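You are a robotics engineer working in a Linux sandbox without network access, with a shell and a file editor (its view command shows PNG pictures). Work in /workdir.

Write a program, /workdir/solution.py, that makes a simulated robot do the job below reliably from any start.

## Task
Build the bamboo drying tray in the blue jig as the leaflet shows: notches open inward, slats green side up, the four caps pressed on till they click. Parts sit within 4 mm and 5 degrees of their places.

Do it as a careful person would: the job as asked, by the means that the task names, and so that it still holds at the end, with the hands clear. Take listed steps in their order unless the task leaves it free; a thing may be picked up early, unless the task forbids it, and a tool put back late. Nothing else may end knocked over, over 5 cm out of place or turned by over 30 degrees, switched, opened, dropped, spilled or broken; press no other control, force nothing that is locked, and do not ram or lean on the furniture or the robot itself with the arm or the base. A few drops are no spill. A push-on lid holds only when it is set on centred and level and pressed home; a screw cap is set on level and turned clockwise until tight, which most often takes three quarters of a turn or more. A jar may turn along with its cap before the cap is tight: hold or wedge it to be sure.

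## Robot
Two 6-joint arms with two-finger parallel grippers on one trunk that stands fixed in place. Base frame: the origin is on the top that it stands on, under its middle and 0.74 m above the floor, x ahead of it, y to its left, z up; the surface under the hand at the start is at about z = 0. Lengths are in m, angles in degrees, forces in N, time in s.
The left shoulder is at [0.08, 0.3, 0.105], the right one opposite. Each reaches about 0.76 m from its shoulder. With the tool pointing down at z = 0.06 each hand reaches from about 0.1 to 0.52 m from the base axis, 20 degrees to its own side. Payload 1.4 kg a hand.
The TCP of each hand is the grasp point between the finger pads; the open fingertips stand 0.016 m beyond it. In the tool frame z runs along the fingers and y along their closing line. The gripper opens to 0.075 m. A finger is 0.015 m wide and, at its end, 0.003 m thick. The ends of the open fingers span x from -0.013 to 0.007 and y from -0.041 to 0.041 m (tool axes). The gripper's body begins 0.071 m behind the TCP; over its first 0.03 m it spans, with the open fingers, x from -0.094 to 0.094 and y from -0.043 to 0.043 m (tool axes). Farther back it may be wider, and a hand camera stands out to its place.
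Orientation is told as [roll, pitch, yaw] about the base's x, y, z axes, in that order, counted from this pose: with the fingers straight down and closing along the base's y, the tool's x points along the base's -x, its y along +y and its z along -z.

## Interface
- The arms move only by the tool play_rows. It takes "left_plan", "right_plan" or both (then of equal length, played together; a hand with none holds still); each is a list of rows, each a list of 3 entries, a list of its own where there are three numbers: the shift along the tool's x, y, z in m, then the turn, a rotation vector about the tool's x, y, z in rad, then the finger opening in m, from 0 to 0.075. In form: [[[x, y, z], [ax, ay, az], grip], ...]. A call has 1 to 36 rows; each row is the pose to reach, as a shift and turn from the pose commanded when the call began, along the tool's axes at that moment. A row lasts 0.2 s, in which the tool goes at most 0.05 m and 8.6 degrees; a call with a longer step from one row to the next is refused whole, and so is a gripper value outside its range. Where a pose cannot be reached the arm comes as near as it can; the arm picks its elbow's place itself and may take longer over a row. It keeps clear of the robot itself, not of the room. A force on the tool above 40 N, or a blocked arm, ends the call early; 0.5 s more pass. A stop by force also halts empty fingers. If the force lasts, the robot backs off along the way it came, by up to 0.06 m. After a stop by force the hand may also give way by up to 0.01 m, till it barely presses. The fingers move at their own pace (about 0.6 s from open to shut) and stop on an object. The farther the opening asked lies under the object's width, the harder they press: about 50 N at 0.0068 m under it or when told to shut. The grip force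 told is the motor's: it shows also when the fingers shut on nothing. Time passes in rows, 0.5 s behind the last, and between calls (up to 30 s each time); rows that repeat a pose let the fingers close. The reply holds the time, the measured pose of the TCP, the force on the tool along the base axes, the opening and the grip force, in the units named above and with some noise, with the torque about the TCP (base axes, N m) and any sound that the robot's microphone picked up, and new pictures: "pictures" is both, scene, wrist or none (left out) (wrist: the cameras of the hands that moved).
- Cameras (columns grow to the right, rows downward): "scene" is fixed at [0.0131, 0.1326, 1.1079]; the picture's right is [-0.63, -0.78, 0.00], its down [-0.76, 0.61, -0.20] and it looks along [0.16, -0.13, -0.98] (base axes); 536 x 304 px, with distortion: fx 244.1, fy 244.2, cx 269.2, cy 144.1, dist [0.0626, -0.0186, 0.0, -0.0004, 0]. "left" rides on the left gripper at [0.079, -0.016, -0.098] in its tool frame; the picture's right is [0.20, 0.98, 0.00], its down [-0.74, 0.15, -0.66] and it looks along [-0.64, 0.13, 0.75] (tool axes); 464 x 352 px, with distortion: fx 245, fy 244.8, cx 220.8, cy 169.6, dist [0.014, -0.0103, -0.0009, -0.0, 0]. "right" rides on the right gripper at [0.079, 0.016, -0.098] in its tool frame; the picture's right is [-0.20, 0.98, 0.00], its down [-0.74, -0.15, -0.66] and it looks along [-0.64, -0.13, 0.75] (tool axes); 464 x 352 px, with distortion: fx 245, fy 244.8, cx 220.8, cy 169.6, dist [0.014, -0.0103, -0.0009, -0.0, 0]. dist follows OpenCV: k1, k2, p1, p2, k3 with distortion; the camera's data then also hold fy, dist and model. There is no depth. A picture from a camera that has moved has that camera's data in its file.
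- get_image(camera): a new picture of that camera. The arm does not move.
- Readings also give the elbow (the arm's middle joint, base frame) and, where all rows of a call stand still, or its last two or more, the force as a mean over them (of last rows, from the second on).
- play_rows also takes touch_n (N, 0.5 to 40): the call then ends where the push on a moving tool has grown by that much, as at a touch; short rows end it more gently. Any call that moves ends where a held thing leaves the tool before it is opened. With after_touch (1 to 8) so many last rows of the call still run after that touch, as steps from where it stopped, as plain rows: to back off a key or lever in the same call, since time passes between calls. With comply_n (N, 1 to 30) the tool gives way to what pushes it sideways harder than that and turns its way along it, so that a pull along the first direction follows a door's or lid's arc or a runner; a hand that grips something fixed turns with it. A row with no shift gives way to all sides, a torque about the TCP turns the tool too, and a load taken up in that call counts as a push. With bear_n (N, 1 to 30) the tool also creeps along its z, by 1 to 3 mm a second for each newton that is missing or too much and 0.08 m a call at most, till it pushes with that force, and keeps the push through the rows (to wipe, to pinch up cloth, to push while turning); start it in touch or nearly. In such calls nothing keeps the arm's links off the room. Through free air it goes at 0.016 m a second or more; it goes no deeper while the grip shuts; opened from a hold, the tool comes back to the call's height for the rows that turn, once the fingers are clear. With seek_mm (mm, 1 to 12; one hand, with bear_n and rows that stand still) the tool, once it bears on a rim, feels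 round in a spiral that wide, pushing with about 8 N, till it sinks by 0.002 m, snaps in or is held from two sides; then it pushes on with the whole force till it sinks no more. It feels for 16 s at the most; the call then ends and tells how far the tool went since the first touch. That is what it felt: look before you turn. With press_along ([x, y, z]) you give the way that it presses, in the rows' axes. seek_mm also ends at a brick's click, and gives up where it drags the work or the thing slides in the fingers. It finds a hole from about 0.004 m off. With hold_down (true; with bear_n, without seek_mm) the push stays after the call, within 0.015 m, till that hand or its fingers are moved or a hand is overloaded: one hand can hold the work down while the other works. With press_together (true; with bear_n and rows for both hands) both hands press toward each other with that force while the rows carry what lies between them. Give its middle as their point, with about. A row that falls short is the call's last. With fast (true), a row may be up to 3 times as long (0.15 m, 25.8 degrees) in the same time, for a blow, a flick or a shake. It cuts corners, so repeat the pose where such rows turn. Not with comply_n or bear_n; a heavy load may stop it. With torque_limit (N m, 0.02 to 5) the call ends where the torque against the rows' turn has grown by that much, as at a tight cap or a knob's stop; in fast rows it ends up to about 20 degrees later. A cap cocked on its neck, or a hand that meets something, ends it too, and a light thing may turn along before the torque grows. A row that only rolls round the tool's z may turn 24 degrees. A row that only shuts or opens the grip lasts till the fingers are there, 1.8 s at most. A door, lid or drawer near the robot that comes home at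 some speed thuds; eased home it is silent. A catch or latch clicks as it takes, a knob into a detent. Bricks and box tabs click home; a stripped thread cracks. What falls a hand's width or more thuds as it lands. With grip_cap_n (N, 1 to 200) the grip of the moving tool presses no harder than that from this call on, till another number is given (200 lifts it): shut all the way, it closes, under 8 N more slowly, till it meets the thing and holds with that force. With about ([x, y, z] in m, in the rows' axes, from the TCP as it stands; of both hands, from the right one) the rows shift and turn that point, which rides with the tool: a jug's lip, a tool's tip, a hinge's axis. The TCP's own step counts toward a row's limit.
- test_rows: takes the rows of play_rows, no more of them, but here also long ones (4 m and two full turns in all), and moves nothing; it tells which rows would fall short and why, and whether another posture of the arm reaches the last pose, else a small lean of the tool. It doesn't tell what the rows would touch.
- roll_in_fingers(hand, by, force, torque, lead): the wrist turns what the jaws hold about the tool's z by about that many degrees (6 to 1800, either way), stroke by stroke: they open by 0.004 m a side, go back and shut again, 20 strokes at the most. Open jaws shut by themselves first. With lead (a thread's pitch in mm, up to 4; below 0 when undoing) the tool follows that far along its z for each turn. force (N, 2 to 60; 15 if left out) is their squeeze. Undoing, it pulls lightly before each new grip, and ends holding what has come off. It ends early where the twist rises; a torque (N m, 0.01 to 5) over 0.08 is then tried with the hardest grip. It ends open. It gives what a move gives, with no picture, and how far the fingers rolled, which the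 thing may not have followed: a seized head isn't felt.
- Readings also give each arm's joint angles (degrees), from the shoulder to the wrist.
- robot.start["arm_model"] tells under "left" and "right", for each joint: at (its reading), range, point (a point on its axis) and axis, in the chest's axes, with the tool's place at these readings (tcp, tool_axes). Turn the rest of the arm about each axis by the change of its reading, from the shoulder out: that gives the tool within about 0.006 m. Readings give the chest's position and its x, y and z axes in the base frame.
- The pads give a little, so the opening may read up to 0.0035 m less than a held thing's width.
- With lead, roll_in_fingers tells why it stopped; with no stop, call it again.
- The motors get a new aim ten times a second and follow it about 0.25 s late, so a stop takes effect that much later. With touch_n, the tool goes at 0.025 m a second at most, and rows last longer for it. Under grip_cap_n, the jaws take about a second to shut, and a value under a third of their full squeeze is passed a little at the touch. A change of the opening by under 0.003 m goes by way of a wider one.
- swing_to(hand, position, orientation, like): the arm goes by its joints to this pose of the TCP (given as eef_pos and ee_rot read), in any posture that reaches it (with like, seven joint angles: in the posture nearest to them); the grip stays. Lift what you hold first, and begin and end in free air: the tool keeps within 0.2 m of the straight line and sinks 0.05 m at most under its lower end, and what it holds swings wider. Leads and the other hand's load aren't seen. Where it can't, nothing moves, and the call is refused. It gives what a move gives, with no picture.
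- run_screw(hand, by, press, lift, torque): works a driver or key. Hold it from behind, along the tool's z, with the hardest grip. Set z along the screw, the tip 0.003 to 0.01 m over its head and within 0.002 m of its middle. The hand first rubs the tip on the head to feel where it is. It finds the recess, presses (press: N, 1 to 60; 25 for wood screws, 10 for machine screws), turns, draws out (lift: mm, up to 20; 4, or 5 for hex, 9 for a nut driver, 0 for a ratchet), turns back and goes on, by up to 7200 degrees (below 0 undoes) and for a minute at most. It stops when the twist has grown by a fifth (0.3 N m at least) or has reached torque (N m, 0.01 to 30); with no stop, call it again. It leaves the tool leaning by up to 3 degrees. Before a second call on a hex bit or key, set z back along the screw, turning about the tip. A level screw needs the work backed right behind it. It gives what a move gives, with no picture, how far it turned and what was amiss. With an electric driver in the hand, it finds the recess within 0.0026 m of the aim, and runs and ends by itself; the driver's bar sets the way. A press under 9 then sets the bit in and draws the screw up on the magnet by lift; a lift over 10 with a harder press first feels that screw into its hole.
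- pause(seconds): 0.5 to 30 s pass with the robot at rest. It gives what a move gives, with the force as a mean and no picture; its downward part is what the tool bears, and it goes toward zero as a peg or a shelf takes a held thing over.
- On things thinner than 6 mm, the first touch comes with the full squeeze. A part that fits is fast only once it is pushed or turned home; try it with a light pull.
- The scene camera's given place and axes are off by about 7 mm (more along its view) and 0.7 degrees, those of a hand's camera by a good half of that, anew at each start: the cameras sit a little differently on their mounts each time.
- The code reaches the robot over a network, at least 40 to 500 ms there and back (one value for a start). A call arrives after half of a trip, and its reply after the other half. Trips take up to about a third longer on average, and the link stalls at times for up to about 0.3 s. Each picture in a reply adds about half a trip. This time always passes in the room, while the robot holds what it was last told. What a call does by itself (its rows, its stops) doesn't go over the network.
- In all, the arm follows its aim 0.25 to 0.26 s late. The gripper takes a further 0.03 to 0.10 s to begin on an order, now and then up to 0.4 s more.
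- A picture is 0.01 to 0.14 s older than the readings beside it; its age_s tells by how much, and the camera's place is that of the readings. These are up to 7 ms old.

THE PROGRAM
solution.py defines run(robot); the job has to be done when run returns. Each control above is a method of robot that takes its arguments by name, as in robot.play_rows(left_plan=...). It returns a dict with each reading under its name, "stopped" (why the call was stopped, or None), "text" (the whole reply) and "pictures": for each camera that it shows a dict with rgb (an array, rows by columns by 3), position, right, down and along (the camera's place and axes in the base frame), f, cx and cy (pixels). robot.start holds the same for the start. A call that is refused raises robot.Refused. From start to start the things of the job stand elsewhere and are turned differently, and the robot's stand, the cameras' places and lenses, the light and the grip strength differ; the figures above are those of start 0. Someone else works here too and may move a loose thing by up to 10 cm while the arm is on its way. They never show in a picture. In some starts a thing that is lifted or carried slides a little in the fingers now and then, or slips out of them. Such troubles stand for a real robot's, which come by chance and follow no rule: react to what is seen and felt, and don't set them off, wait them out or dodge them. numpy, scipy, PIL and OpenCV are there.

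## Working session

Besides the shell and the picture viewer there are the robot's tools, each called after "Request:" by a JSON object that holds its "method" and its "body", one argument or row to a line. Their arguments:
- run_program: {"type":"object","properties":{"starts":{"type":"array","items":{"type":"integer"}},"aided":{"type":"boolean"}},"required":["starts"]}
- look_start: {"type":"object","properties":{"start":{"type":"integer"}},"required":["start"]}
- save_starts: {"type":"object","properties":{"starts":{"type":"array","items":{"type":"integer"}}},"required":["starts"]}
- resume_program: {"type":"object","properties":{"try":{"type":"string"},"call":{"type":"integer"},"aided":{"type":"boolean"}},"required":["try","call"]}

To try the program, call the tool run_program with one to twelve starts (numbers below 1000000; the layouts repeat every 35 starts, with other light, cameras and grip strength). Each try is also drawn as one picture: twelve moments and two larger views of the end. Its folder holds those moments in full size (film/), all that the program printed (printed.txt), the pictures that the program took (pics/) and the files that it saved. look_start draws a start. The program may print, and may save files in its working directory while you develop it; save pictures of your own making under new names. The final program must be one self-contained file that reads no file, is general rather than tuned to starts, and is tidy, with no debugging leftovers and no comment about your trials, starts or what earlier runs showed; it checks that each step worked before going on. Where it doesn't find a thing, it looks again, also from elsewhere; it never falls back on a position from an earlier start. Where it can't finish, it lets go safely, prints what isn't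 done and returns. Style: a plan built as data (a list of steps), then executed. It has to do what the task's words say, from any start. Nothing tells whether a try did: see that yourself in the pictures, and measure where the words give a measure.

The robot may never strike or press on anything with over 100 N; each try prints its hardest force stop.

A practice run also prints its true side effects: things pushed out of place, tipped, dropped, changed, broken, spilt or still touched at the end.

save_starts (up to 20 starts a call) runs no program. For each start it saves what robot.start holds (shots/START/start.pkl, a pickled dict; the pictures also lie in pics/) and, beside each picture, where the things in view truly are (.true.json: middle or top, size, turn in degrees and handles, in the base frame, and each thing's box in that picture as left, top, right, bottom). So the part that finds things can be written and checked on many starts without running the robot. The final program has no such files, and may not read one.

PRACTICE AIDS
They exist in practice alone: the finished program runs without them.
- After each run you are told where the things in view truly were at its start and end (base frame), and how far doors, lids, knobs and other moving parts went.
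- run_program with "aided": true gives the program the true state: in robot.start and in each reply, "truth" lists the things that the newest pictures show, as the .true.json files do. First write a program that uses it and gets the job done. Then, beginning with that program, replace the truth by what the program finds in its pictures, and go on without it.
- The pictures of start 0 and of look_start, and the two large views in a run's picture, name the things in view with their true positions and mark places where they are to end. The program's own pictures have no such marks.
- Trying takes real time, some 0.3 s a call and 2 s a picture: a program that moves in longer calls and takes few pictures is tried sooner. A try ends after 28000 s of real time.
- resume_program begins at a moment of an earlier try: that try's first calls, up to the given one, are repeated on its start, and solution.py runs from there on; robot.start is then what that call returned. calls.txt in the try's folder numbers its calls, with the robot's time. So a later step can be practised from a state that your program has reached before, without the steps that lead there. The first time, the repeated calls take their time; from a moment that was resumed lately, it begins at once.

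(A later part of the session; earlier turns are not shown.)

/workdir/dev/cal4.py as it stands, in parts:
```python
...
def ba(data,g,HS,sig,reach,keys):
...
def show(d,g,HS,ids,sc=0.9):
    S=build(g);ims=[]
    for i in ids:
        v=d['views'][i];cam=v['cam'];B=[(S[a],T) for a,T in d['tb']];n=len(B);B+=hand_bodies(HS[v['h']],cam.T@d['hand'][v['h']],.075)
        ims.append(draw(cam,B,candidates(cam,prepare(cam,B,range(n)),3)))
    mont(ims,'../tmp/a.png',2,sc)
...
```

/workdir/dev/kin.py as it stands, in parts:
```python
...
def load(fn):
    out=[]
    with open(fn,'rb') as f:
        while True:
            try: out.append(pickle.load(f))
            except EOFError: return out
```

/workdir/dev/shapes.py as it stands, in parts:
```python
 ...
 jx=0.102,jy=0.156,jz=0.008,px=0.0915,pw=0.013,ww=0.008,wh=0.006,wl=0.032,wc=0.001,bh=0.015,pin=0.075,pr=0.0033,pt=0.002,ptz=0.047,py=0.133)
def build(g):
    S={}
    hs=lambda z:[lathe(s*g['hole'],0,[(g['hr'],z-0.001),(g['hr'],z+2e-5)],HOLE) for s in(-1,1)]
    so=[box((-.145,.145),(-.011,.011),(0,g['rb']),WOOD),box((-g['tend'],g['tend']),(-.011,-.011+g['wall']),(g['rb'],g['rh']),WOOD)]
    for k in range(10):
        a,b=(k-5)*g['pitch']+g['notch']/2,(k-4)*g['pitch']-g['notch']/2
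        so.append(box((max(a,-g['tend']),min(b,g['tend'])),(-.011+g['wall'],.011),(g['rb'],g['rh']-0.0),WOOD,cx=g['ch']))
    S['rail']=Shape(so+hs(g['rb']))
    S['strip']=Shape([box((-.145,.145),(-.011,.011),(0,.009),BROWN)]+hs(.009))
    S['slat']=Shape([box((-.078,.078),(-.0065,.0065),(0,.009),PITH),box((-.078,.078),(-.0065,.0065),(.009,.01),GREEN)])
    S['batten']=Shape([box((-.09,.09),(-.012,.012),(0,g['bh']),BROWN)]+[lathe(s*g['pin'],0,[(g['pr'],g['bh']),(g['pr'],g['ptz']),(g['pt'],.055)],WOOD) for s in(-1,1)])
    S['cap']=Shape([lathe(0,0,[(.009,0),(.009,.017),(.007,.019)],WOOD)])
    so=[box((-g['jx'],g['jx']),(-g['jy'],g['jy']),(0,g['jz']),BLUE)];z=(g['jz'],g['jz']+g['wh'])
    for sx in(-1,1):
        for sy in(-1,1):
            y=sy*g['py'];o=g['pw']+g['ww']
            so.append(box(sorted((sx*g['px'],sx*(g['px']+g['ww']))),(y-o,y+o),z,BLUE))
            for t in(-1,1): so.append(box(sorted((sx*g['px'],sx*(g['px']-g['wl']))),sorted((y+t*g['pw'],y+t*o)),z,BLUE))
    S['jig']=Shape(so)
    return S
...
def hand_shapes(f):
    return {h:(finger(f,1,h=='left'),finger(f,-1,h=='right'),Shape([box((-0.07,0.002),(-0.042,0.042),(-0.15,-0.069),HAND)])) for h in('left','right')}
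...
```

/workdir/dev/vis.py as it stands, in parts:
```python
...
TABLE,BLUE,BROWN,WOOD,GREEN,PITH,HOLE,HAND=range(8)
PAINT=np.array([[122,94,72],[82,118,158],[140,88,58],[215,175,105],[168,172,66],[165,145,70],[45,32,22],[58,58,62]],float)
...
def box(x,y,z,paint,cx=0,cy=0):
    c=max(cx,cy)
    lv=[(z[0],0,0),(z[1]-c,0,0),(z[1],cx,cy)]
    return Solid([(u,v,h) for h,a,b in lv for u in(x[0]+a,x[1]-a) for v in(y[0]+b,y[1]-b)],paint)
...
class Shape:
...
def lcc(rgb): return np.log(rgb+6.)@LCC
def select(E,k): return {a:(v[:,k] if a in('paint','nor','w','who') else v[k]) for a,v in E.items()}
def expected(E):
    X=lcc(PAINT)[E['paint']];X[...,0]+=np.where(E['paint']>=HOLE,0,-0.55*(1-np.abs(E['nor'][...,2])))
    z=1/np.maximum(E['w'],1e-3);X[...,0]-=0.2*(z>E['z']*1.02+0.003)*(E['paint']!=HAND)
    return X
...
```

View /workdir/tmp/a.png

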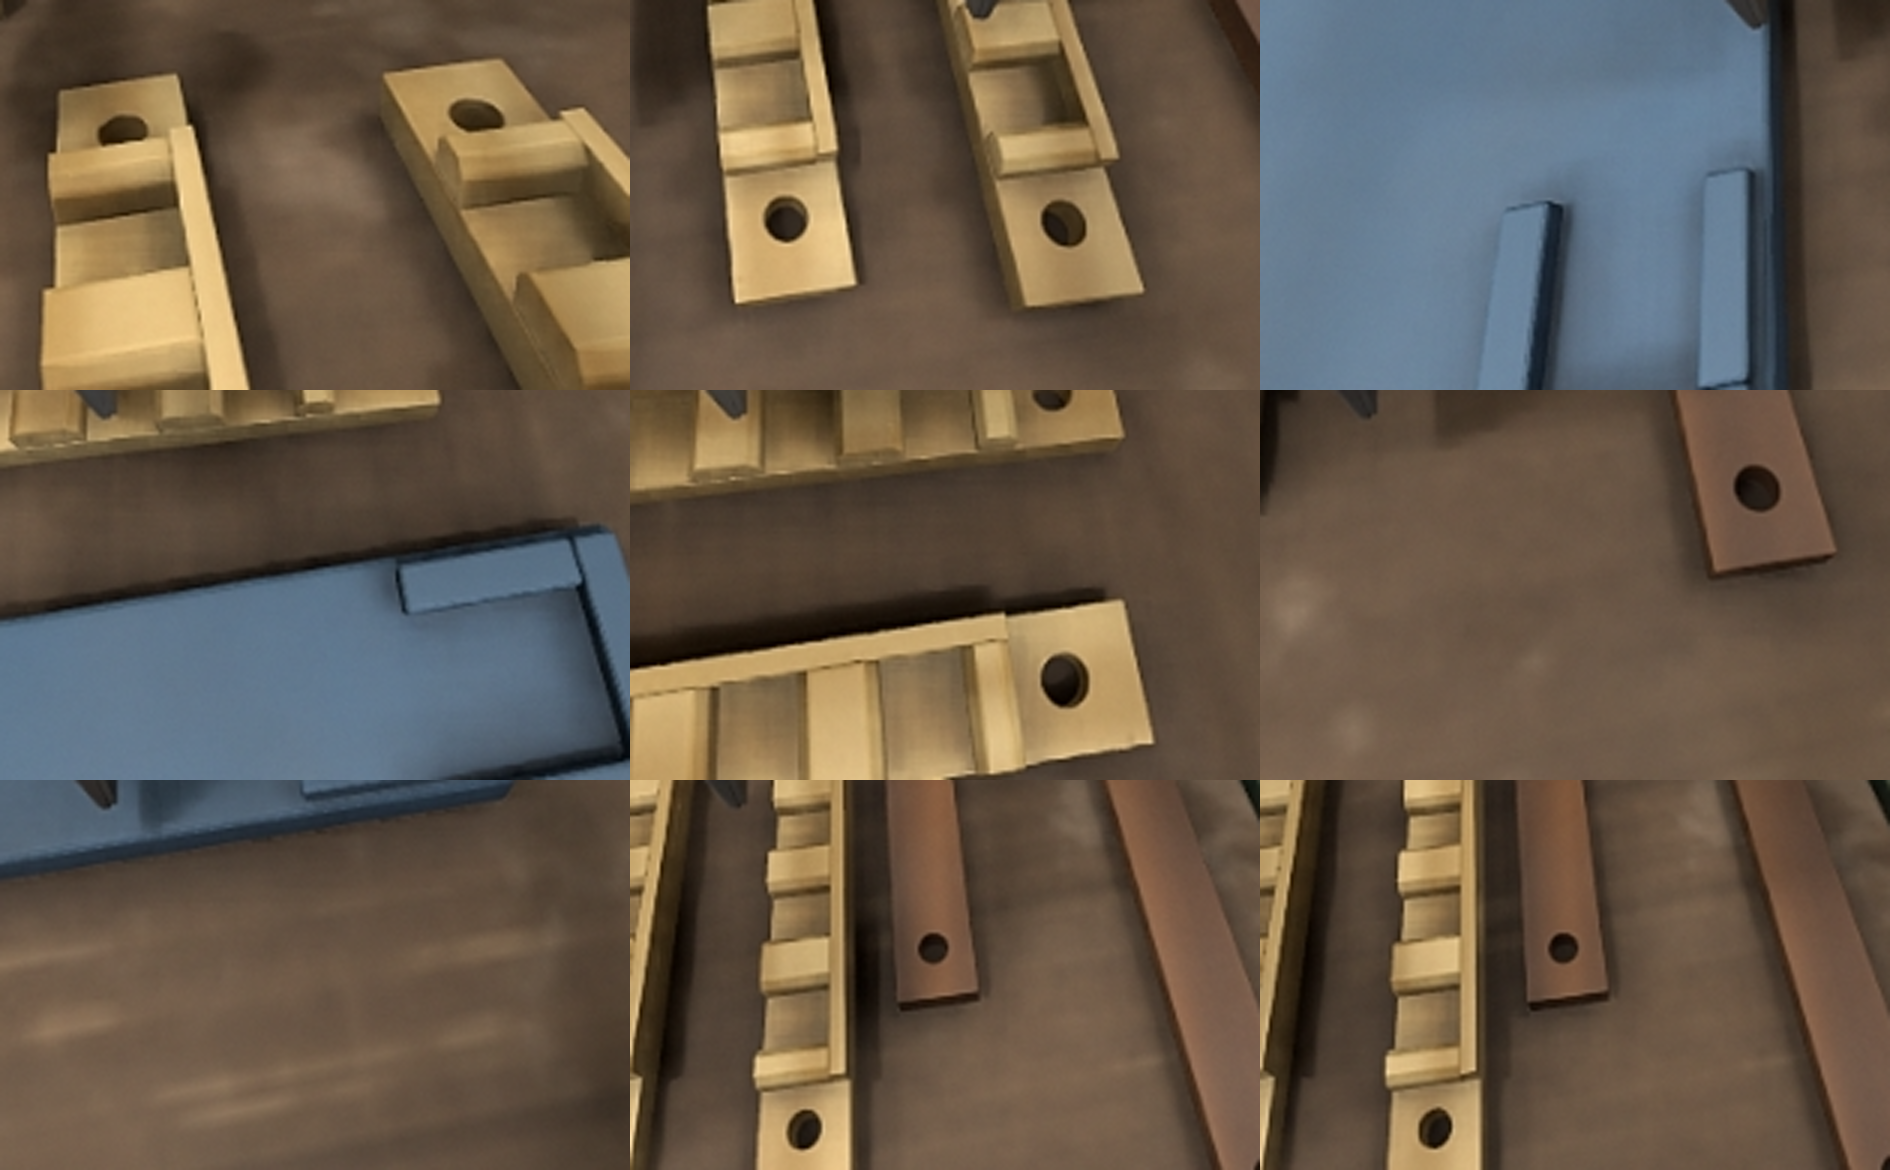

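```bash
cd /workdir/dev; python3 - <<'E'
import re
s=open('vis.py').read()
s=re.sub(r"PAINT=np.array\(.*\n","PAINT=np.array([[0,0,0],[.2,-.41,-.58],[-.08,.14,.17],[.47,-.02,.18],[.39,-.21,.36],[.5,-.01,.12],[-.9,.08,.25],[-.55,-.16,-.25]])+[4.55,.22,.34]\n",s)
s=s.replace("lcc(PAINT)","PAINT").replace("-0.55*(1-np.abs","-0.72*(1-np.abs")
open('vis.py','w').write(s)
s=open('shapes.py').read()
s=s.replace("S['strip']=Shape([box((-.145,.145),(-.011,.011),(0,.009),BROWN)]+hs(.009))","S['strip']=Shape([box((-g['sl'],g['sl']),(-g['sw'],g['sw']),(0,g['sh']),BROWN)]+hs(g['sh']))")
s=s.replace("S['slat']=Shape([box((-.078,.078),(-.0065,.0065),(0,.009),PITH),box((-.078,.078),(-.0065,.0065),(.009,.01),GREEN)])","S['slat']=Shape([box((-g['ll'],g['ll']),(-g['lw'],g['lw']),(0,g['lg']),PITH),box((-g['ll'],g['ll']),(-g['lw'],g['lw']),(g['lg'],g['lh']),GREEN)])")
s=s.replace("box((-.09,.09),(-.012,.012),(0,g['bh']),BROWN)","box((-g['bl'],g['bl']),(-g['bw'],g['bw']),(0,g['bh']),BROWN)").replace("(g['pt'],.055)","(g['pt'],g['ph'])")
s=s.replace("[(.009,0),(.009,.017),(.007,.019)]","[(g['cr'],0),(g['cr'],g['cz']),(g['ct'],g['chh'])]")
s=s.replace("box((-.145,.145),(-.011,.011),(0,g['rb']),WOOD),box((-g['tend'],g['tend']),(-.011,-.011+g['wall'])","box((-g['rl'],g['rl']),(-g['rw'],g['rw']),(0,g['rb']),WOOD),box((-g['tend'],g['tend']),(-g['rw'],-g['rw']+g['wall'])").replace("(-.011+g['wall'],.011)","(-g['rw']+g['wall'],g['rw'])")
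s=s.replace("def build(g):","X_=dict(sl=.145,sw=.011,sh=.009,ll=.078,lw=.0065,lg=.008,lh=.01,bl=.09,bw=.012,ph=.055,cr=.009,cz=.017,ct=.007,chh=.019,rl=.145,rw=.011)\ndef build(g):\n    g={**X_,**g}")
open('shapes.py','w').write(s)
E
cat > cal7.py <<'E'
from cal4 import *
data,g=pickle.load(open('cal4.pkl','rb'));g={**X_,**g};HS=hand_shapes(F)
keys=[k for k in g if k not in('wc',)]
for sig in(1.5,1.5,1,1,1,.7,.7,.7): ba(data,g,HS,sig,5,keys)
pickle.dump((data,g),open('cal7.pkl','wb'));show(data[1],g,HS,(5,14,46,58))
E
time python3 cal7.py | tail -3
```

```text
209 [0.381 0.828] {'sl': 144.68, 'sw': 10.83, 'sh': 9.45, 'll': 78.22, 'lw': 6.55, 'lg': 9.67, 'lh': 9.7, 'bl': 89.61, 'bw': 11.81, 'ph': 55.48, 'cr': 8.69, 'cz': 18.03, 'ct': 8.96, 'chh': 17.86, 'rl': 144.85, 'rw': 10.98, 'rb': 10.4, 'rh': 18.44, 'wall': 4.02, 'pitch': 26.97, 'notch': 13.98, 'tend': 123.03, 'ch': 1.76, 'hole': 131.91, 'hr': 3.89, 'jx': 101.69, 'jy': 154.77, 'jz': 11.98, 'px': 92.04, 'pw': 12.76, 'ww': 7.65, 'wh': 6.3, 'wl': 31.5, 'bh': 14.07, 'pin': 71.98, 'pr': 3.0, 'pt': 2.2, 'ptz': 52.45, 'py': 131.99}
209 [0.354 0.828] {'sl': 144.7, 'sw': 10.83, 'sh': 9.44, 'll': 78.22, 'lw': 6.55, 'lg': 9.71, 'lh': 9.73, 'bl': 89.61, 'bw': 11.82, 'ph': 55.54, 'cr': 8.7, 'cz': 18.66, 'ct': 8.96, 'chh': 17.77, 'rl': 144.82, 'rw': 10.98, 'rb': 10.45, 'rh': 18.45, 'wall': 3.98, 'pitch': 26.98, 'notch': 13.92, 'tend': 123.02, 'ch': 1.84, 'hole': 131.9, 'hr': 3.9, 'jx': 101.67, 'jy': 154.77, 'jz': 12.05, 'px': 92.11, 'pw': 12.81, 'ww': 7.58, 'wh': 6.22, 'wl': 31.58, 'bh': 14.09, 'pin': 71.98, 'pr': 3.01, 'pt': 2.2, 'ptz': 52.45, 'py': 131.99}
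209 [0.348 0.828] {'sl': 144.69, 'sw': 10.83, 'sh': 9.47, 'll': 78.22, 'lw': 6.55, 'lg': 9.74, 'lh': 9.77, 'bl': 89.6, 'bw': 11.82, 'ph': 55.56, 'cr': 8.66, 'cz': 18.38, 'ct': 8.85, 'chh': 17.73, 'rl': 144.82, 'rw': 10.98, 'rb': 10.48, 'rh': 18.47, 'wall': 3.98, 'pitch': 26.98, 'notch': 13.91, 'tend': 123.02, 'ch': 1.87, 'hole': 131.91, 'hr': 3.9, 'jx': 101.66, 'jy': 154.77, 'jz': 12.1, 'px': 92.15, 'pw': 12.83, 'ww': 7.55, 'wh': 6.18, 'wl': 31.62, 'bh': 14.13, 'pin': 71.98, 'pr': 3.01, 'pt': 2.21, 'ptz': 52.35, 'py': 131.99}
real	3m36.434s
user	5m42.476s
sys	0m3.234s
```

View /workdir/tmp/a.png

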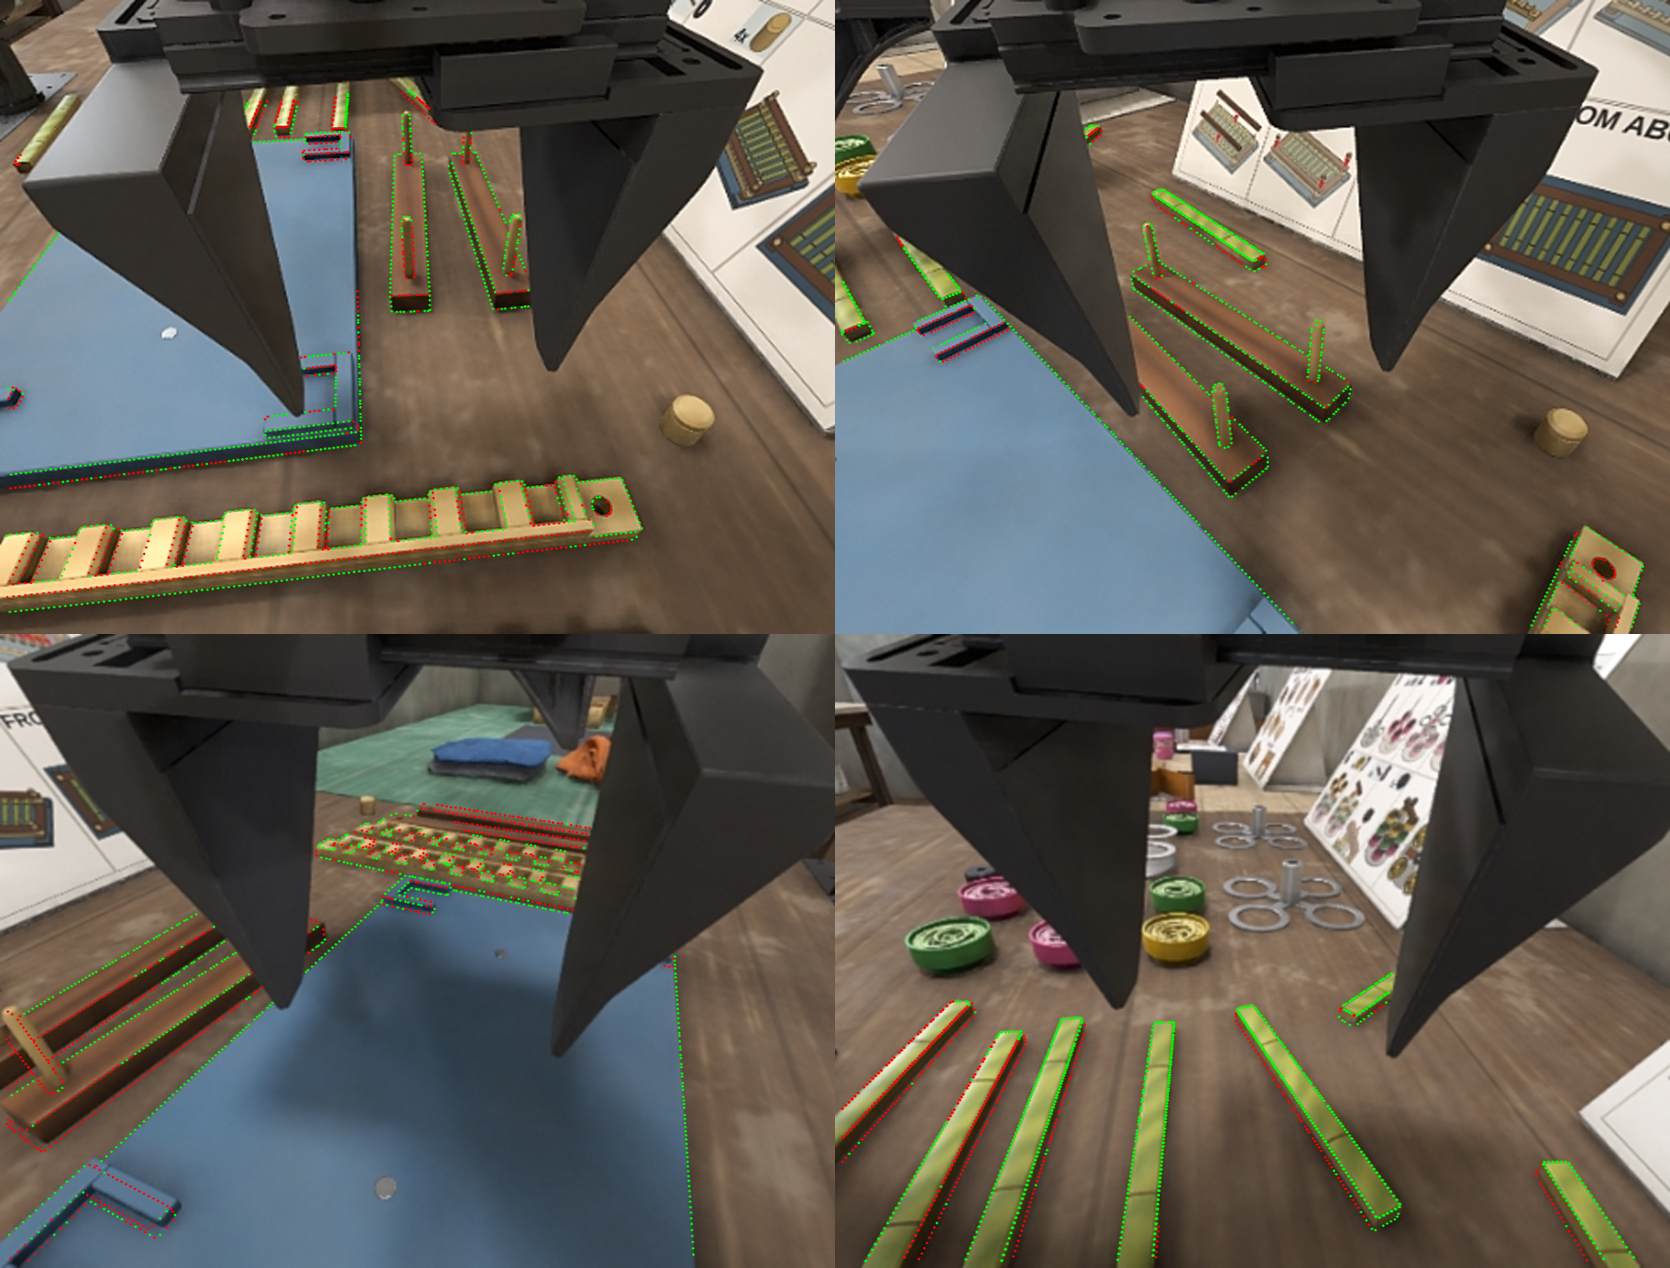

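```bash
mkdir -p /workdir/src; cd /workdir/src
cat > a_geometry.py <<'E'
"""Builds the bamboo drying tray in the blue jig.

Everything is reckoned in the jig's frame: origin on the table under its middle, x along the battens,
y along the rails.  One Kalman filter holds the poses of the parts and the errors of both arms and their
cameras; each picture corrects it by fitting the edges of the known shapes.  The job is a list of steps
(make_plan), each of which is carried out, looked at, and done again if it did not work.
"""
from dataclasses import dataclass, field
from itertools import product

import cv2
import numpy as np
from scipy.linalg import block_diag
from scipy.spatial import ConvexHull
from scipy.spatial.transform import Rotation

MM, DEG = 0.001, np.pi / 180
UP = np.array([0.0, 0.0, 1.0])
TOOL_DOWN = np.diag([-1.0, 1.0, -1.0])


# ---------------------------------------------------------------- poses

def turn(vector):
    return cv2.Rodrigues(np.asarray(vector, float))[0]


def pose(position=(0, 0, 0), axes=np.eye(3)):
    T = np.eye(4)
    T[:3, :3], T[:3, 3] = axes, position
    return T


def flat(x, y, yaw, z=0.0):
    return pose((x, y, z), turn((0, 0, yaw)))


def inverse(T):
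    return pose(-T[:3, :3].T @ T[:3, 3], T[:3, :3].T)


def apply(T, points):
    return np.asarray(points) @ np.swapaxes(T[..., :3, :3], -1, -2) + T[..., None, :3, 3]


def nudged(T, step):
    """The pose shifted by step[:3] and turned about its own origin by step[3:]."""
    return pose(T[:3, 3] + step[:3], turn(step[3:]) @ T[:3, :3])


def step_to(A, B):
    return np.r_[B[:3, 3] - A[:3, 3], Rotation.from_matrix(B[:3, :3] @ A[:3, :3].T).as_rotvec()]


def raised(T, height):
    return pose((0, 0, height)) @ T


def yaw_of(T):
    return np.arctan2(T[1, 0], T[0, 0])


def twists(origin, axes=np.eye(3)):
    """Columns: the twists, about the world's origin, of shifts along and turns about these axes."""
    return np.block([[axes, np.cross(origin, axes.T).T], [np.zeros((3, 3)), axes]])


def spread(*deviations):
    return np.diag(np.hstack(deviations) ** 2)


# ---------------------------------------------------------------- the arm's kinematics (base frame)

SHOULDER = {"left": np.array([0.06, 0.3, 0.105]), "right": np.array([0.06, -0.3, 0.105])}
OFFSET, UPPER_ARM, FOREARM, WRIST, BEND = 0.02, 0.2641, 0.2522, 0.0739, 13.75 * DEG
TCP_FROM_WRIST = np.array([0.0439, 0.0, 0.1663])
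LIMITS = np.array([[-148, 148], [-88, 118], [2, 175], [-88, 88], [-88, 88], [-118, 118]]) * DEG


def forward(side, q):
    """The tool's pose at these joint angles, with a point on and the direction of each joint's axis."""
    out, across = np.array([np.cos(q[0]), np.sin(q[0]), 0]), np.array([-np.sin(q[0]), np.cos(q[0]), 0])
    upper, fore, link, x0 = (out * np.sin(a) + UP * np.cos(a) for a in
                             (q[1], q[1] + q[2] - BEND, q[1:4].sum(), q[1:4].sum() + np.pi / 2))
    points = np.cumsum([SHOULDER[side], OFFSET * out, UPPER_ARM * upper, FOREARM * fore, WRIST * link, 0 * UP], 0)
    z = link * np.cos(q[4]) + across * np.sin(q[4])
    y0 = across * np.cos(q[4]) - link * np.sin(q[4])
    axes = np.array([x0 * np.cos(q[5]) + y0 * np.sin(q[5]), y0 * np.cos(q[5]) - x0 * np.sin(q[5]), z]).T
    return pose(points[5] + axes @ TCP_FROM_WRIST, axes), points, np.array([UP, across, across, across, -x0, z])


def joints_for(side, T):
    """Joint angles for tool poses, and how far the elbow stays bent (below zero: out of reach)."""
    x, z = T[..., :3, 0], T[..., :3, 2]
    wrist = T[..., :3, 3] - T[..., :3, :3] @ TCP_FROM_WRIST - SHOULDER[side]
    swing = np.arctan2(wrist[..., 1], wrist[..., 0])
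    c, s = np.cos(swing), np.sin(swing)
    pitch = np.arctan2(c * z[..., 0] + s * z[..., 1], z[..., 2]) % (2 * np.pi)
    r = np.hypot(wrist[..., 0], wrist[..., 1]) - OFFSET - WRIST * np.sin(pitch)
    h = wrist[..., 2] - WRIST * np.cos(pitch)
    k = (r * r + h * h - UPPER_ARM ** 2 - FOREARM ** 2) / (2 * UPPER_ARM * FOREARM)
    elbow = np.arccos(np.clip(k, -1, 1))
    lift = np.arctan2(r, h) - np.arctan2(FOREARM * np.sin(elbow), UPPER_ARM + FOREARM * np.cos(elbow))
    x0 = np.stack([c * np.cos(pitch), s * np.cos(pitch), -np.sin(pitch)], -1)
    lean = np.arcsin(np.clip(c * z[..., 1] - s * z[..., 0], -1, 1))
    roll = np.arctan2((np.cross(x0, x) * z).sum(-1), (x0 * x).sum(-1))
    q = np.stack([swing, lift, elbow + BEND, pitch - lift - elbow - BEND, lean, roll], -1)
    return q, np.where(k < 1, elbow, 1 - k)


E
cat > b_shapes.py <<'E'
# ---------------------------------------------------------------- shapes

TABLE, BLUE, BROWN, WOOD, GREEN, PITH, HOLE, HAND = range(8)
# Colours as (log brightness, red against green, yellow against blue).
PAINT = np.array([[0, 0, 0], [0.2, -0.41, -0.58], [-0.08, 0.14, 0.17], [0.47, -0.02, 0.18], [0.39, -0.21, 0.36],
                  [0.5, -0.01, 0.12], [-0.9, 0.08, 0.25], [-0.55, -0.16, -0.25]]) + [4.55, 0.22, 0.34]
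PIN_X, PIN_Y, PITCH = 0.072, 0.132, 0.027
JIG_TOP, BATTEN_TOP, NOTCH_FLOOR, PIN_TOP = 0.012, 0.014, 0.010, 0.055
SIZE = {"jig": (0.204, 0.31, 0.012), "batten": (0.18, 0.024, 0.014), "rail": (0.29, 0.022, 0.018),
        "strip": (0.29, 0.022, 0.009), "slat": (0.156, 0.013, 0.010), "cap": (0.018, 0.018, 0.019)}
TOP_PAINT = {"jig": BLUE, "batten": BROWN, "rail": WOOD, "strip": BROWN, "slat": GREEN, "cap": WOOD}


class Solid:
    """The convex hull of some points, in one colour."""

    def __init__(self, points, paint):
        points = np.asarray(points, float)
        hull = ConvexHull(points)
        _, first, face = np.unique(hull.equations.round(6), axis=0, return_index=True, return_inverse=True)
        face = face.ravel()
        self.paint, self.corners, self.planes = paint, points[hull.vertices], hull.equations[first]
        self.edges = [(*points[np.delete(hull.simplices[i], k)], *self.planes[[face[i], face[j]], :3])
                      for (i, k), j in np.ndenumerate(hull.neighbors) if j > i and face[i] != face[j]]


class Shape:
    """Solids, with samples along their edges: point, step to the next, and the normals of both faces."""

    def __init__(self, solids):
        self.solids, rows = solids, []
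        for a, b, n1, n2 in (edge for solid in solids for edge in solid.edges):
            length = np.linalg.norm(b - a)
            count = max(int(length / (1.5 * MM)), length > 0.4 * MM)
            rows += [np.r_[a + (b - a) * (i + 0.5) / count, (b - a) / count, n1, n2] for i in range(count)]
        self.samples = np.array(rows)


def box(x, y, z, paint, chamfer=0.0):
    x, y = sorted(x), sorted(y)
    levels = (z[0], 0), (z[1] - chamfer, 0), (z[1], chamfer)
    return Solid([(u, v, h) for h, cut in levels for u in (x[0] + cut, x[1] - cut) for v in y], paint)


def bar(half_length, half_width, bottom, top, paint):
    return box((-half_length, half_length), (-half_width, half_width), (bottom, top), paint)


def lathe(x, profile, paint):
    angles = np.arange(20) * np.pi / 10
    return Solid([(x + r * np.cos(a), r * np.sin(a), z) for r, z in profile for a in angles], paint)


def part_shapes():
    """Each part about the middle of its underside, lying along x; a rail's notches open toward +y."""
    def holes(top):
        return [lathe(x, [(0.0039, top - MM), (0.0039, top + 2e-5)], HOLE) for x in (-PIN_Y, PIN_Y)]

    teeth = [box((max((k - 5) * PITCH + 0.0071, -0.123), min((k - 4) * PITCH - 0.0071, 0.123)), (-0.007, 0.011),
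                 (0.0102, 0.0183), WOOD, chamfer=0.0018) for k in range(10)]
    wall = box((-0.123, 0.123), (-0.011, -0.007), (0.0102, 0.0183), WOOD)
    pins = [lathe(x, [(0.003, BATTEN_TOP), (0.003, 0.052), (0.0022, PIN_TOP)], WOOD) for x in (-PIN_X, PIN_X)]
    pockets = []
    for s, y in product((-1, 1), (-PIN_Y, PIN_Y)):
        pockets.append(box((s * 0.0921, s * 0.0997), (y - 0.0204, y + 0.0204), (JIG_TOP, 0.0182), BLUE))
        pockets += [box((s * 0.0605, s * 0.0921), (y + t * 0.0128, y + t * 0.0204), (JIG_TOP, 0.0182), BLUE)
                    for t in (-1, 1)]
    return {"jig": Shape([bar(0.1017, 0.1548, 0, JIG_TOP, BLUE)] + pockets),
            "batten": Shape([bar(0.0897, 0.0118, 0, BATTEN_TOP, BROWN)] + pins),
            "rail": Shape([bar(0.1449, 0.011, 0, 0.0102, WOOD), wall] + teeth + holes(0.0102)),
            "strip": Shape([bar(0.1448, 0.0109, 0, 0.0092, BROWN)] + holes(0.0092)),
            "slat": Shape([bar(0.0781, 0.0065, 0, 0.0094, PITH), bar(0.0781, 0.0065, 0.0094, 0.0098, GREEN)]),
            "cap": Shape([lathe(0, [(0.0089, 0), (0.0089, 0.0165), (0.0075, 0.0187)], WOOD)])}


# A finger's sections in the tool frame: z, its span in x, its inner and outer face from the jaw.
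FINGER = np.array([[14.9, -5.7, 6.5, -0.3, 2.4], [-12, -29.4, 7, 0.6, 6.9],
                   [-53.2, -66.9, 5.1, 3.4, 25.8], [-63, -80, 5.1, 3.4, 24.5]]) * MM


def finger_shape(sign, has_plate):
    solids = [Solid([(x, sign * y, s[0]) for s in FINGER[k:k + 2] for x in s[1:3] for y in s[3:]], HAND)
              for k in range(3)]
    if has_plate:
        return Shape(solids + [box((-0.02, 0.005), (-sign * 0.0342, sign * 0.0255), (-0.085, -0.0623), HAND)])
    return Shape(solids + [box((-0.09, 0), (sign * 0.002, sign * 0.0255), (-0.085, -0.0625), HAND)])


SHAPES = part_shapes()
FINGERS = {"left": (finger_shape(1, True), finger_shape(-1, False)),
           "right": (finger_shape(1, False), finger_shape(-1, True))}
PALM = Shape([box((-0.07, 0.002), (-0.042, 0.042), (-0.15, -0.069), HAND)])


E
cat > c_picture.py <<'E'
# ---------------------------------------------------------------- pictures

def colours(rgb):
    return np.log(rgb + 6.0) @ np.array([[0.3, 0.5, 0.2], [1, -1, 0], [0.5, 0.5, -1]]).T


class Picture:
    """A picture with its lens and the place of its camera."""

    def __init__(self, data):
        self.image = cv2.GaussianBlur(np.asarray(data["rgb"], np.float32), (0, 0), 0.5)
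        self.size = np.array(self.image.shape[1::-1])
        self.focal = np.array([data["f"], data.get("fy", data["f"])])
        self.centre = np.array([data["cx"], data["cy"]])
        self.lens = np.array(data.get("dist", np.zeros(5)), float)
        u, _, v = np.linalg.svd(np.array([data["right"], data["down"], data["along"]], float).T)
        self.pose = pose(data["position"], u @ v)
        self.tint = np.zeros(3)

    def distort(self, x):
        k1, k2, p1, p2, k3 = self.lens
        a, b = x[..., :1], x[..., 1:]
        r2 = np.minimum(a * a + b * b, 2.5)
        skew = np.concatenate([2 * p1 * a * b + p2 * (r2 + 2 * a * a), p1 * (r2 + 2 * b * b) + 2 * p2 * a * b], -1)
        return x * (1 + r2 * (k1 + r2 * (k2 + r2 * k3))) + skew

    def local(self, points):
        return (points - self.pose[:3, 3]) @ self.pose[:3, :3]

    def pixels(self, local):
        return self.distort(local[..., :2] / np.maximum(local[..., 2:], 1e-3)) * self.focal + self.centre

    def rays(self, pixels):
        x = seen = (pixels - self.centre) / self.focal
        for _ in range(5):
            x = x + seen - self.distort(x)
        return np.concatenate([x, np.ones_like(x[..., :1])], -1)

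    def sample(self, pixels):
        return cv2.remap(self.image, pixels.astype(np.float32), None, cv2.INTER_LINEAR, borderMode=cv2.BORDER_REPLICATE)

    def cast(self, bodies, rays):
        """What each ray meets: the inverse of its depth, its paint, its normal's z and the body's number."""
        to_camera, axes = inverse(self.pose), self.pose[:3, :3]
        near = np.maximum(-(rays @ axes[2]) / self.pose[2, 3], 0)
        paint, facing, who = np.full(len(rays), TABLE), np.ones(len(rays)), np.full(len(rays), -1)
        x, y = rays[:, 0].copy(), rays[:, 1].copy()
        for number, (shape, T) in enumerate(bodies):
            M = to_camera @ T
            for solid in shape.solids:
                corners = apply(M, solid.corners)
                if corners[:, 2].max() < 0.01:
                    continue
                i = np.arange(len(rays))
                if corners[:, 2].min() > 0.01:
                    outline = corners[:, :2] / corners[:, 2:]
                    low, high = outline.min(0), outline.max(0)
                    i = i[(x > low[0]) & (x < high[0]) & (y > low[1]) & (y < high[1])]
                normals = solid.planes[:, :3] @ M[:3, :3].T
                reach = normals @ M[:3, 3] - solid.planes[:, 3]
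                front = reach < 0
                if not len(i) or not front.any():
                    continue
                crossing = rays[i] @ (normals / reach[:, None]).T
                entry = crossing[:, front].min(1)
                hit = (entry > crossing[:, ~front].max(1)) & (entry > near[i] - 1e-9)
                i = i[hit]
                near[i], paint[i], who[i] = entry[hit], solid.paint, number
                facing[i] = (normals[front] @ axes[2])[crossing[hit][:, front].argmin(1)]
        return near, paint, facing, who

    def balance(self, bodies):
        """Estimates the colour cast from what ought to be in view."""
        pixels = np.mgrid[6:self.size[0]:12, 6:self.size[1]:12].reshape(2, -1).T.astype(float)
        near, paint, _, _ = self.cast(bodies, self.rays(pixels))
        off = colours(self.sample(pixels[None])[0]) - PAINT[paint]
        usable = (paint != HAND) & (near > np.median(near[paint != HAND]) * 0.7)
        for width in (0.35, 0.2, 0.12):
            close = usable & (np.abs(off - self.tint)[:, 1:].max(1) < width)
            if close.sum() > 15:
                self.tint = np.median(off[close], 0)


class Edges:
    """Samples of the edges that some bodies ought to show, and the like edges that the picture has nearby."""

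    def __init__(self, picture, bodies, wanted):
        self.picture = picture
        rows = np.vstack([self.outline(number, *bodies[number]) for number in wanted])
        body, local, normal = rows[:, 0].astype(int), rows[:, 4:7], rows[:, 9:]
        rays, aside = local / local[:, 2:], np.c_[normal / picture.focal, np.zeros(len(rows))]
        probes = picture.cast(bodies, np.vstack([rays + s * aside for s in (-0.25, 0.25, -1.6, 1.6)]))
        near, paint, facing, who = (a.reshape(4, -1) for a in probes)
        depth = 1 / np.maximum(near, 1e-3)
        shade = 0.72 * (1 - np.abs(facing)) * (paint < HOLE) + 0.2 * (depth > local[:, 2] * 1.02 + 3 * MM)
        expected = PAINT[paint] - shade[..., None] * [1, 0, 0]
        contrast, flank_a, flank_b = np.linalg.norm((expected[[1, 2, 3]] - expected[[0, 0, 1]]) * [1, 3, 3], axis=2)
        own = (who[:2] == body).any(0) & (np.abs(depth[:2].min(0) - local[:, 2]) < 0.4 * MM + 0.012 * local[:, 2])
        finger = np.array([shape.solids[0].paint == HAND for shape, _ in bodies])[body]
        keep = own & (contrast > 0.17) & (flank_a + flank_b < 0.35 * contrast) & (local[:, 2] < 0.5)
        keep &= np.where(finger, rows[:, 3] > -0.0628, (paint != HAND).all(0))
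        self.body, self.point, self.pixel, self.normal = body[keep], rows[keep, 1:4], rows[keep, 7:9], normal[keep]
        self.paint, self.expected = paint[:2, keep], expected[:2, keep]
        self.place = self.quality = None

    def outline(self, number, shape, T):
        picture, samples = self.picture, shape.samples
        M = inverse(picture.pose) @ T
        local, to_eye = apply(M, samples[:, :3]), inverse(M)[:3, 3] - samples[:, :3]
        front1, front2 = (samples[:, 6:9] * to_eye).sum(1) > 0, (samples[:, 9:] * to_eye).sum(1) > 0
        sharp = (samples[:, 6:9] * samples[:, 9:]).sum(1) < 0.8
        pixel = picture.pixels(local)
        i = np.flatnonzero(((front1 != front2) | (front1 & front2 & sharp)) & (local[:, 2] > 0.03)
                           & (pixel > 3).all(1) & (pixel < picture.size - 4).all(1))
        along = picture.pixels(local[i] + samples[i, 3:6] @ M[:3, :3].T) - pixel[i]
        length = np.linalg.norm(along, axis=1) + 1e-9
        spaced = np.diff(np.floor(np.cumsum(np.minimum(length / 2.5, 1))), prepend=0) > 0
        i, along = i[spaced], along[spaced] / length[spaced, None]
        return np.c_[np.full(len(i), number), samples[i, :3], local[i], pixel[i], -along[:, 1], along[:, 0]]

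    def search(self, reach):
        """Finds the best few edges across each sample, judged by the colours on their two sides."""
        offsets = np.arange(-reach - 3, reach + 3.01, 0.5)
        line = self.pixel[:, None] + offsets[:, None] * self.normal[:, None]
        along = (self.normal[:, ::-1] * [1, -1])[:, None]
        rgb = sum(self.picture.sample(line + a * along) for a in (-1, 0, 1)) / 3
        slope = rgb[:, 7:-5] - rgb[:, 5:-7]
        grey = slope.mean(2, keepdims=True)
        strength = np.sqrt(grey[..., 0] ** 2 + 3 * ((slope - grey) ** 2).sum(2))
        sides = colours((rgb[:, 1:-11] + rgb[:, 3:-9]) / 2), colours((rgb[:, 9:-3] + rgb[:, 11:-1]) / 2)
        dim = [1 + 1200 * np.exp(-2 * side[..., 0]) for side in sides]
        wanted, found = (self.expected[1] - self.expected[0])[:, None], sides[1] - sides[0]
        lack = np.abs(wanted[..., 0]) - found[..., 0] * np.sign(wanted[..., 0])
        cost = (lack / np.where(lack > 0, 0.5, 1.5)) ** 2 + ((found - wanted)[..., 1:] ** 2).sum(2) / (
            (0.05 + 0.3 * np.linalg.norm(wanted[..., 1:], axis=2)) * np.maximum(*dim)) ** 2
        cost += 6 * ((self.paint[0] == self.paint[1])[:, None] & (found[..., 0] * wanted[..., 0] < 0))
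        finger = (self.paint == HAND).any(0)
        cost[finger] = (np.minimum(found[..., 0] * np.sign(wanted[..., 0]) - 0.3, 0)[finger] / 0.3) ** 2
        for side, expected, paint, slack in zip(sides, self.expected, self.paint, dim):
            off = (((side - self.picture.tint - expected[:, None])[..., 1:] / [0.09, 0.16]) ** 2).sum(2) / slack ** 2
            cost += np.minimum(off, np.select([paint == TABLE, paint == HOLE], [3 * ~finger, 2], 9)[:, None])
        peak = np.pad((strength[:, 1:-1] > strength[:, :-2]) & (strength[:, 1:-1] >= strength[:, 2:]), ((0, 0), (1, 1)))
        relative = strength / (rgb[:, 6:-6].mean(2) + 15)
        quality = peak * np.exp(-cost / 4) * relative ** 2 / (relative ** 2 + 0.06 ** 2)
        i, j = np.arange(len(quality))[:, None], np.argsort(-quality, axis=1)[:, :5].clip(1, quality.shape[1] - 2)
        a, b, c = strength[i, j - 1], strength[i, j], strength[i, j + 1]
        self.place = offsets[6:-6][j] + np.clip(0.25 * (a - c) / np.minimum(a - 2 * b + c, -1e-6), -0.5, 0.5)
        self.quality = quality[i, j]

    def measure(self, bodies):
        """How far each sample has moved across its edge (pixels), and how that changes with its body's twist."""
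        T = np.array([T for _, T in bodies])[self.body]
        world = apply(T, self.point[:, None])[:, 0]
        local, scale = self.picture.local(world), self.normal * self.picture.focal
        gain = np.c_[scale, -(scale * local[:, :2]).sum(1) / local[:, 2]] / local[:, 2:] @ self.picture.pose[:3, :3].T
        return ((self.picture.pixels(local) - self.pixel) * self.normal).sum(1), np.c_[gain, np.cross(world, gain)]

    def match(self, moved, blur):
        """The way to the matching edge, and how likely it is that there is one."""
        gap = self.place - moved[:, None]
        weight = self.quality * np.exp(-0.5 * (gap / blur[:, None]) ** 2)
        total = weight.sum(1)
        return (weight * gap).sum(1) / (total + 1e-12), total / (total + 0.04)


E
```

```text
(no output)
```

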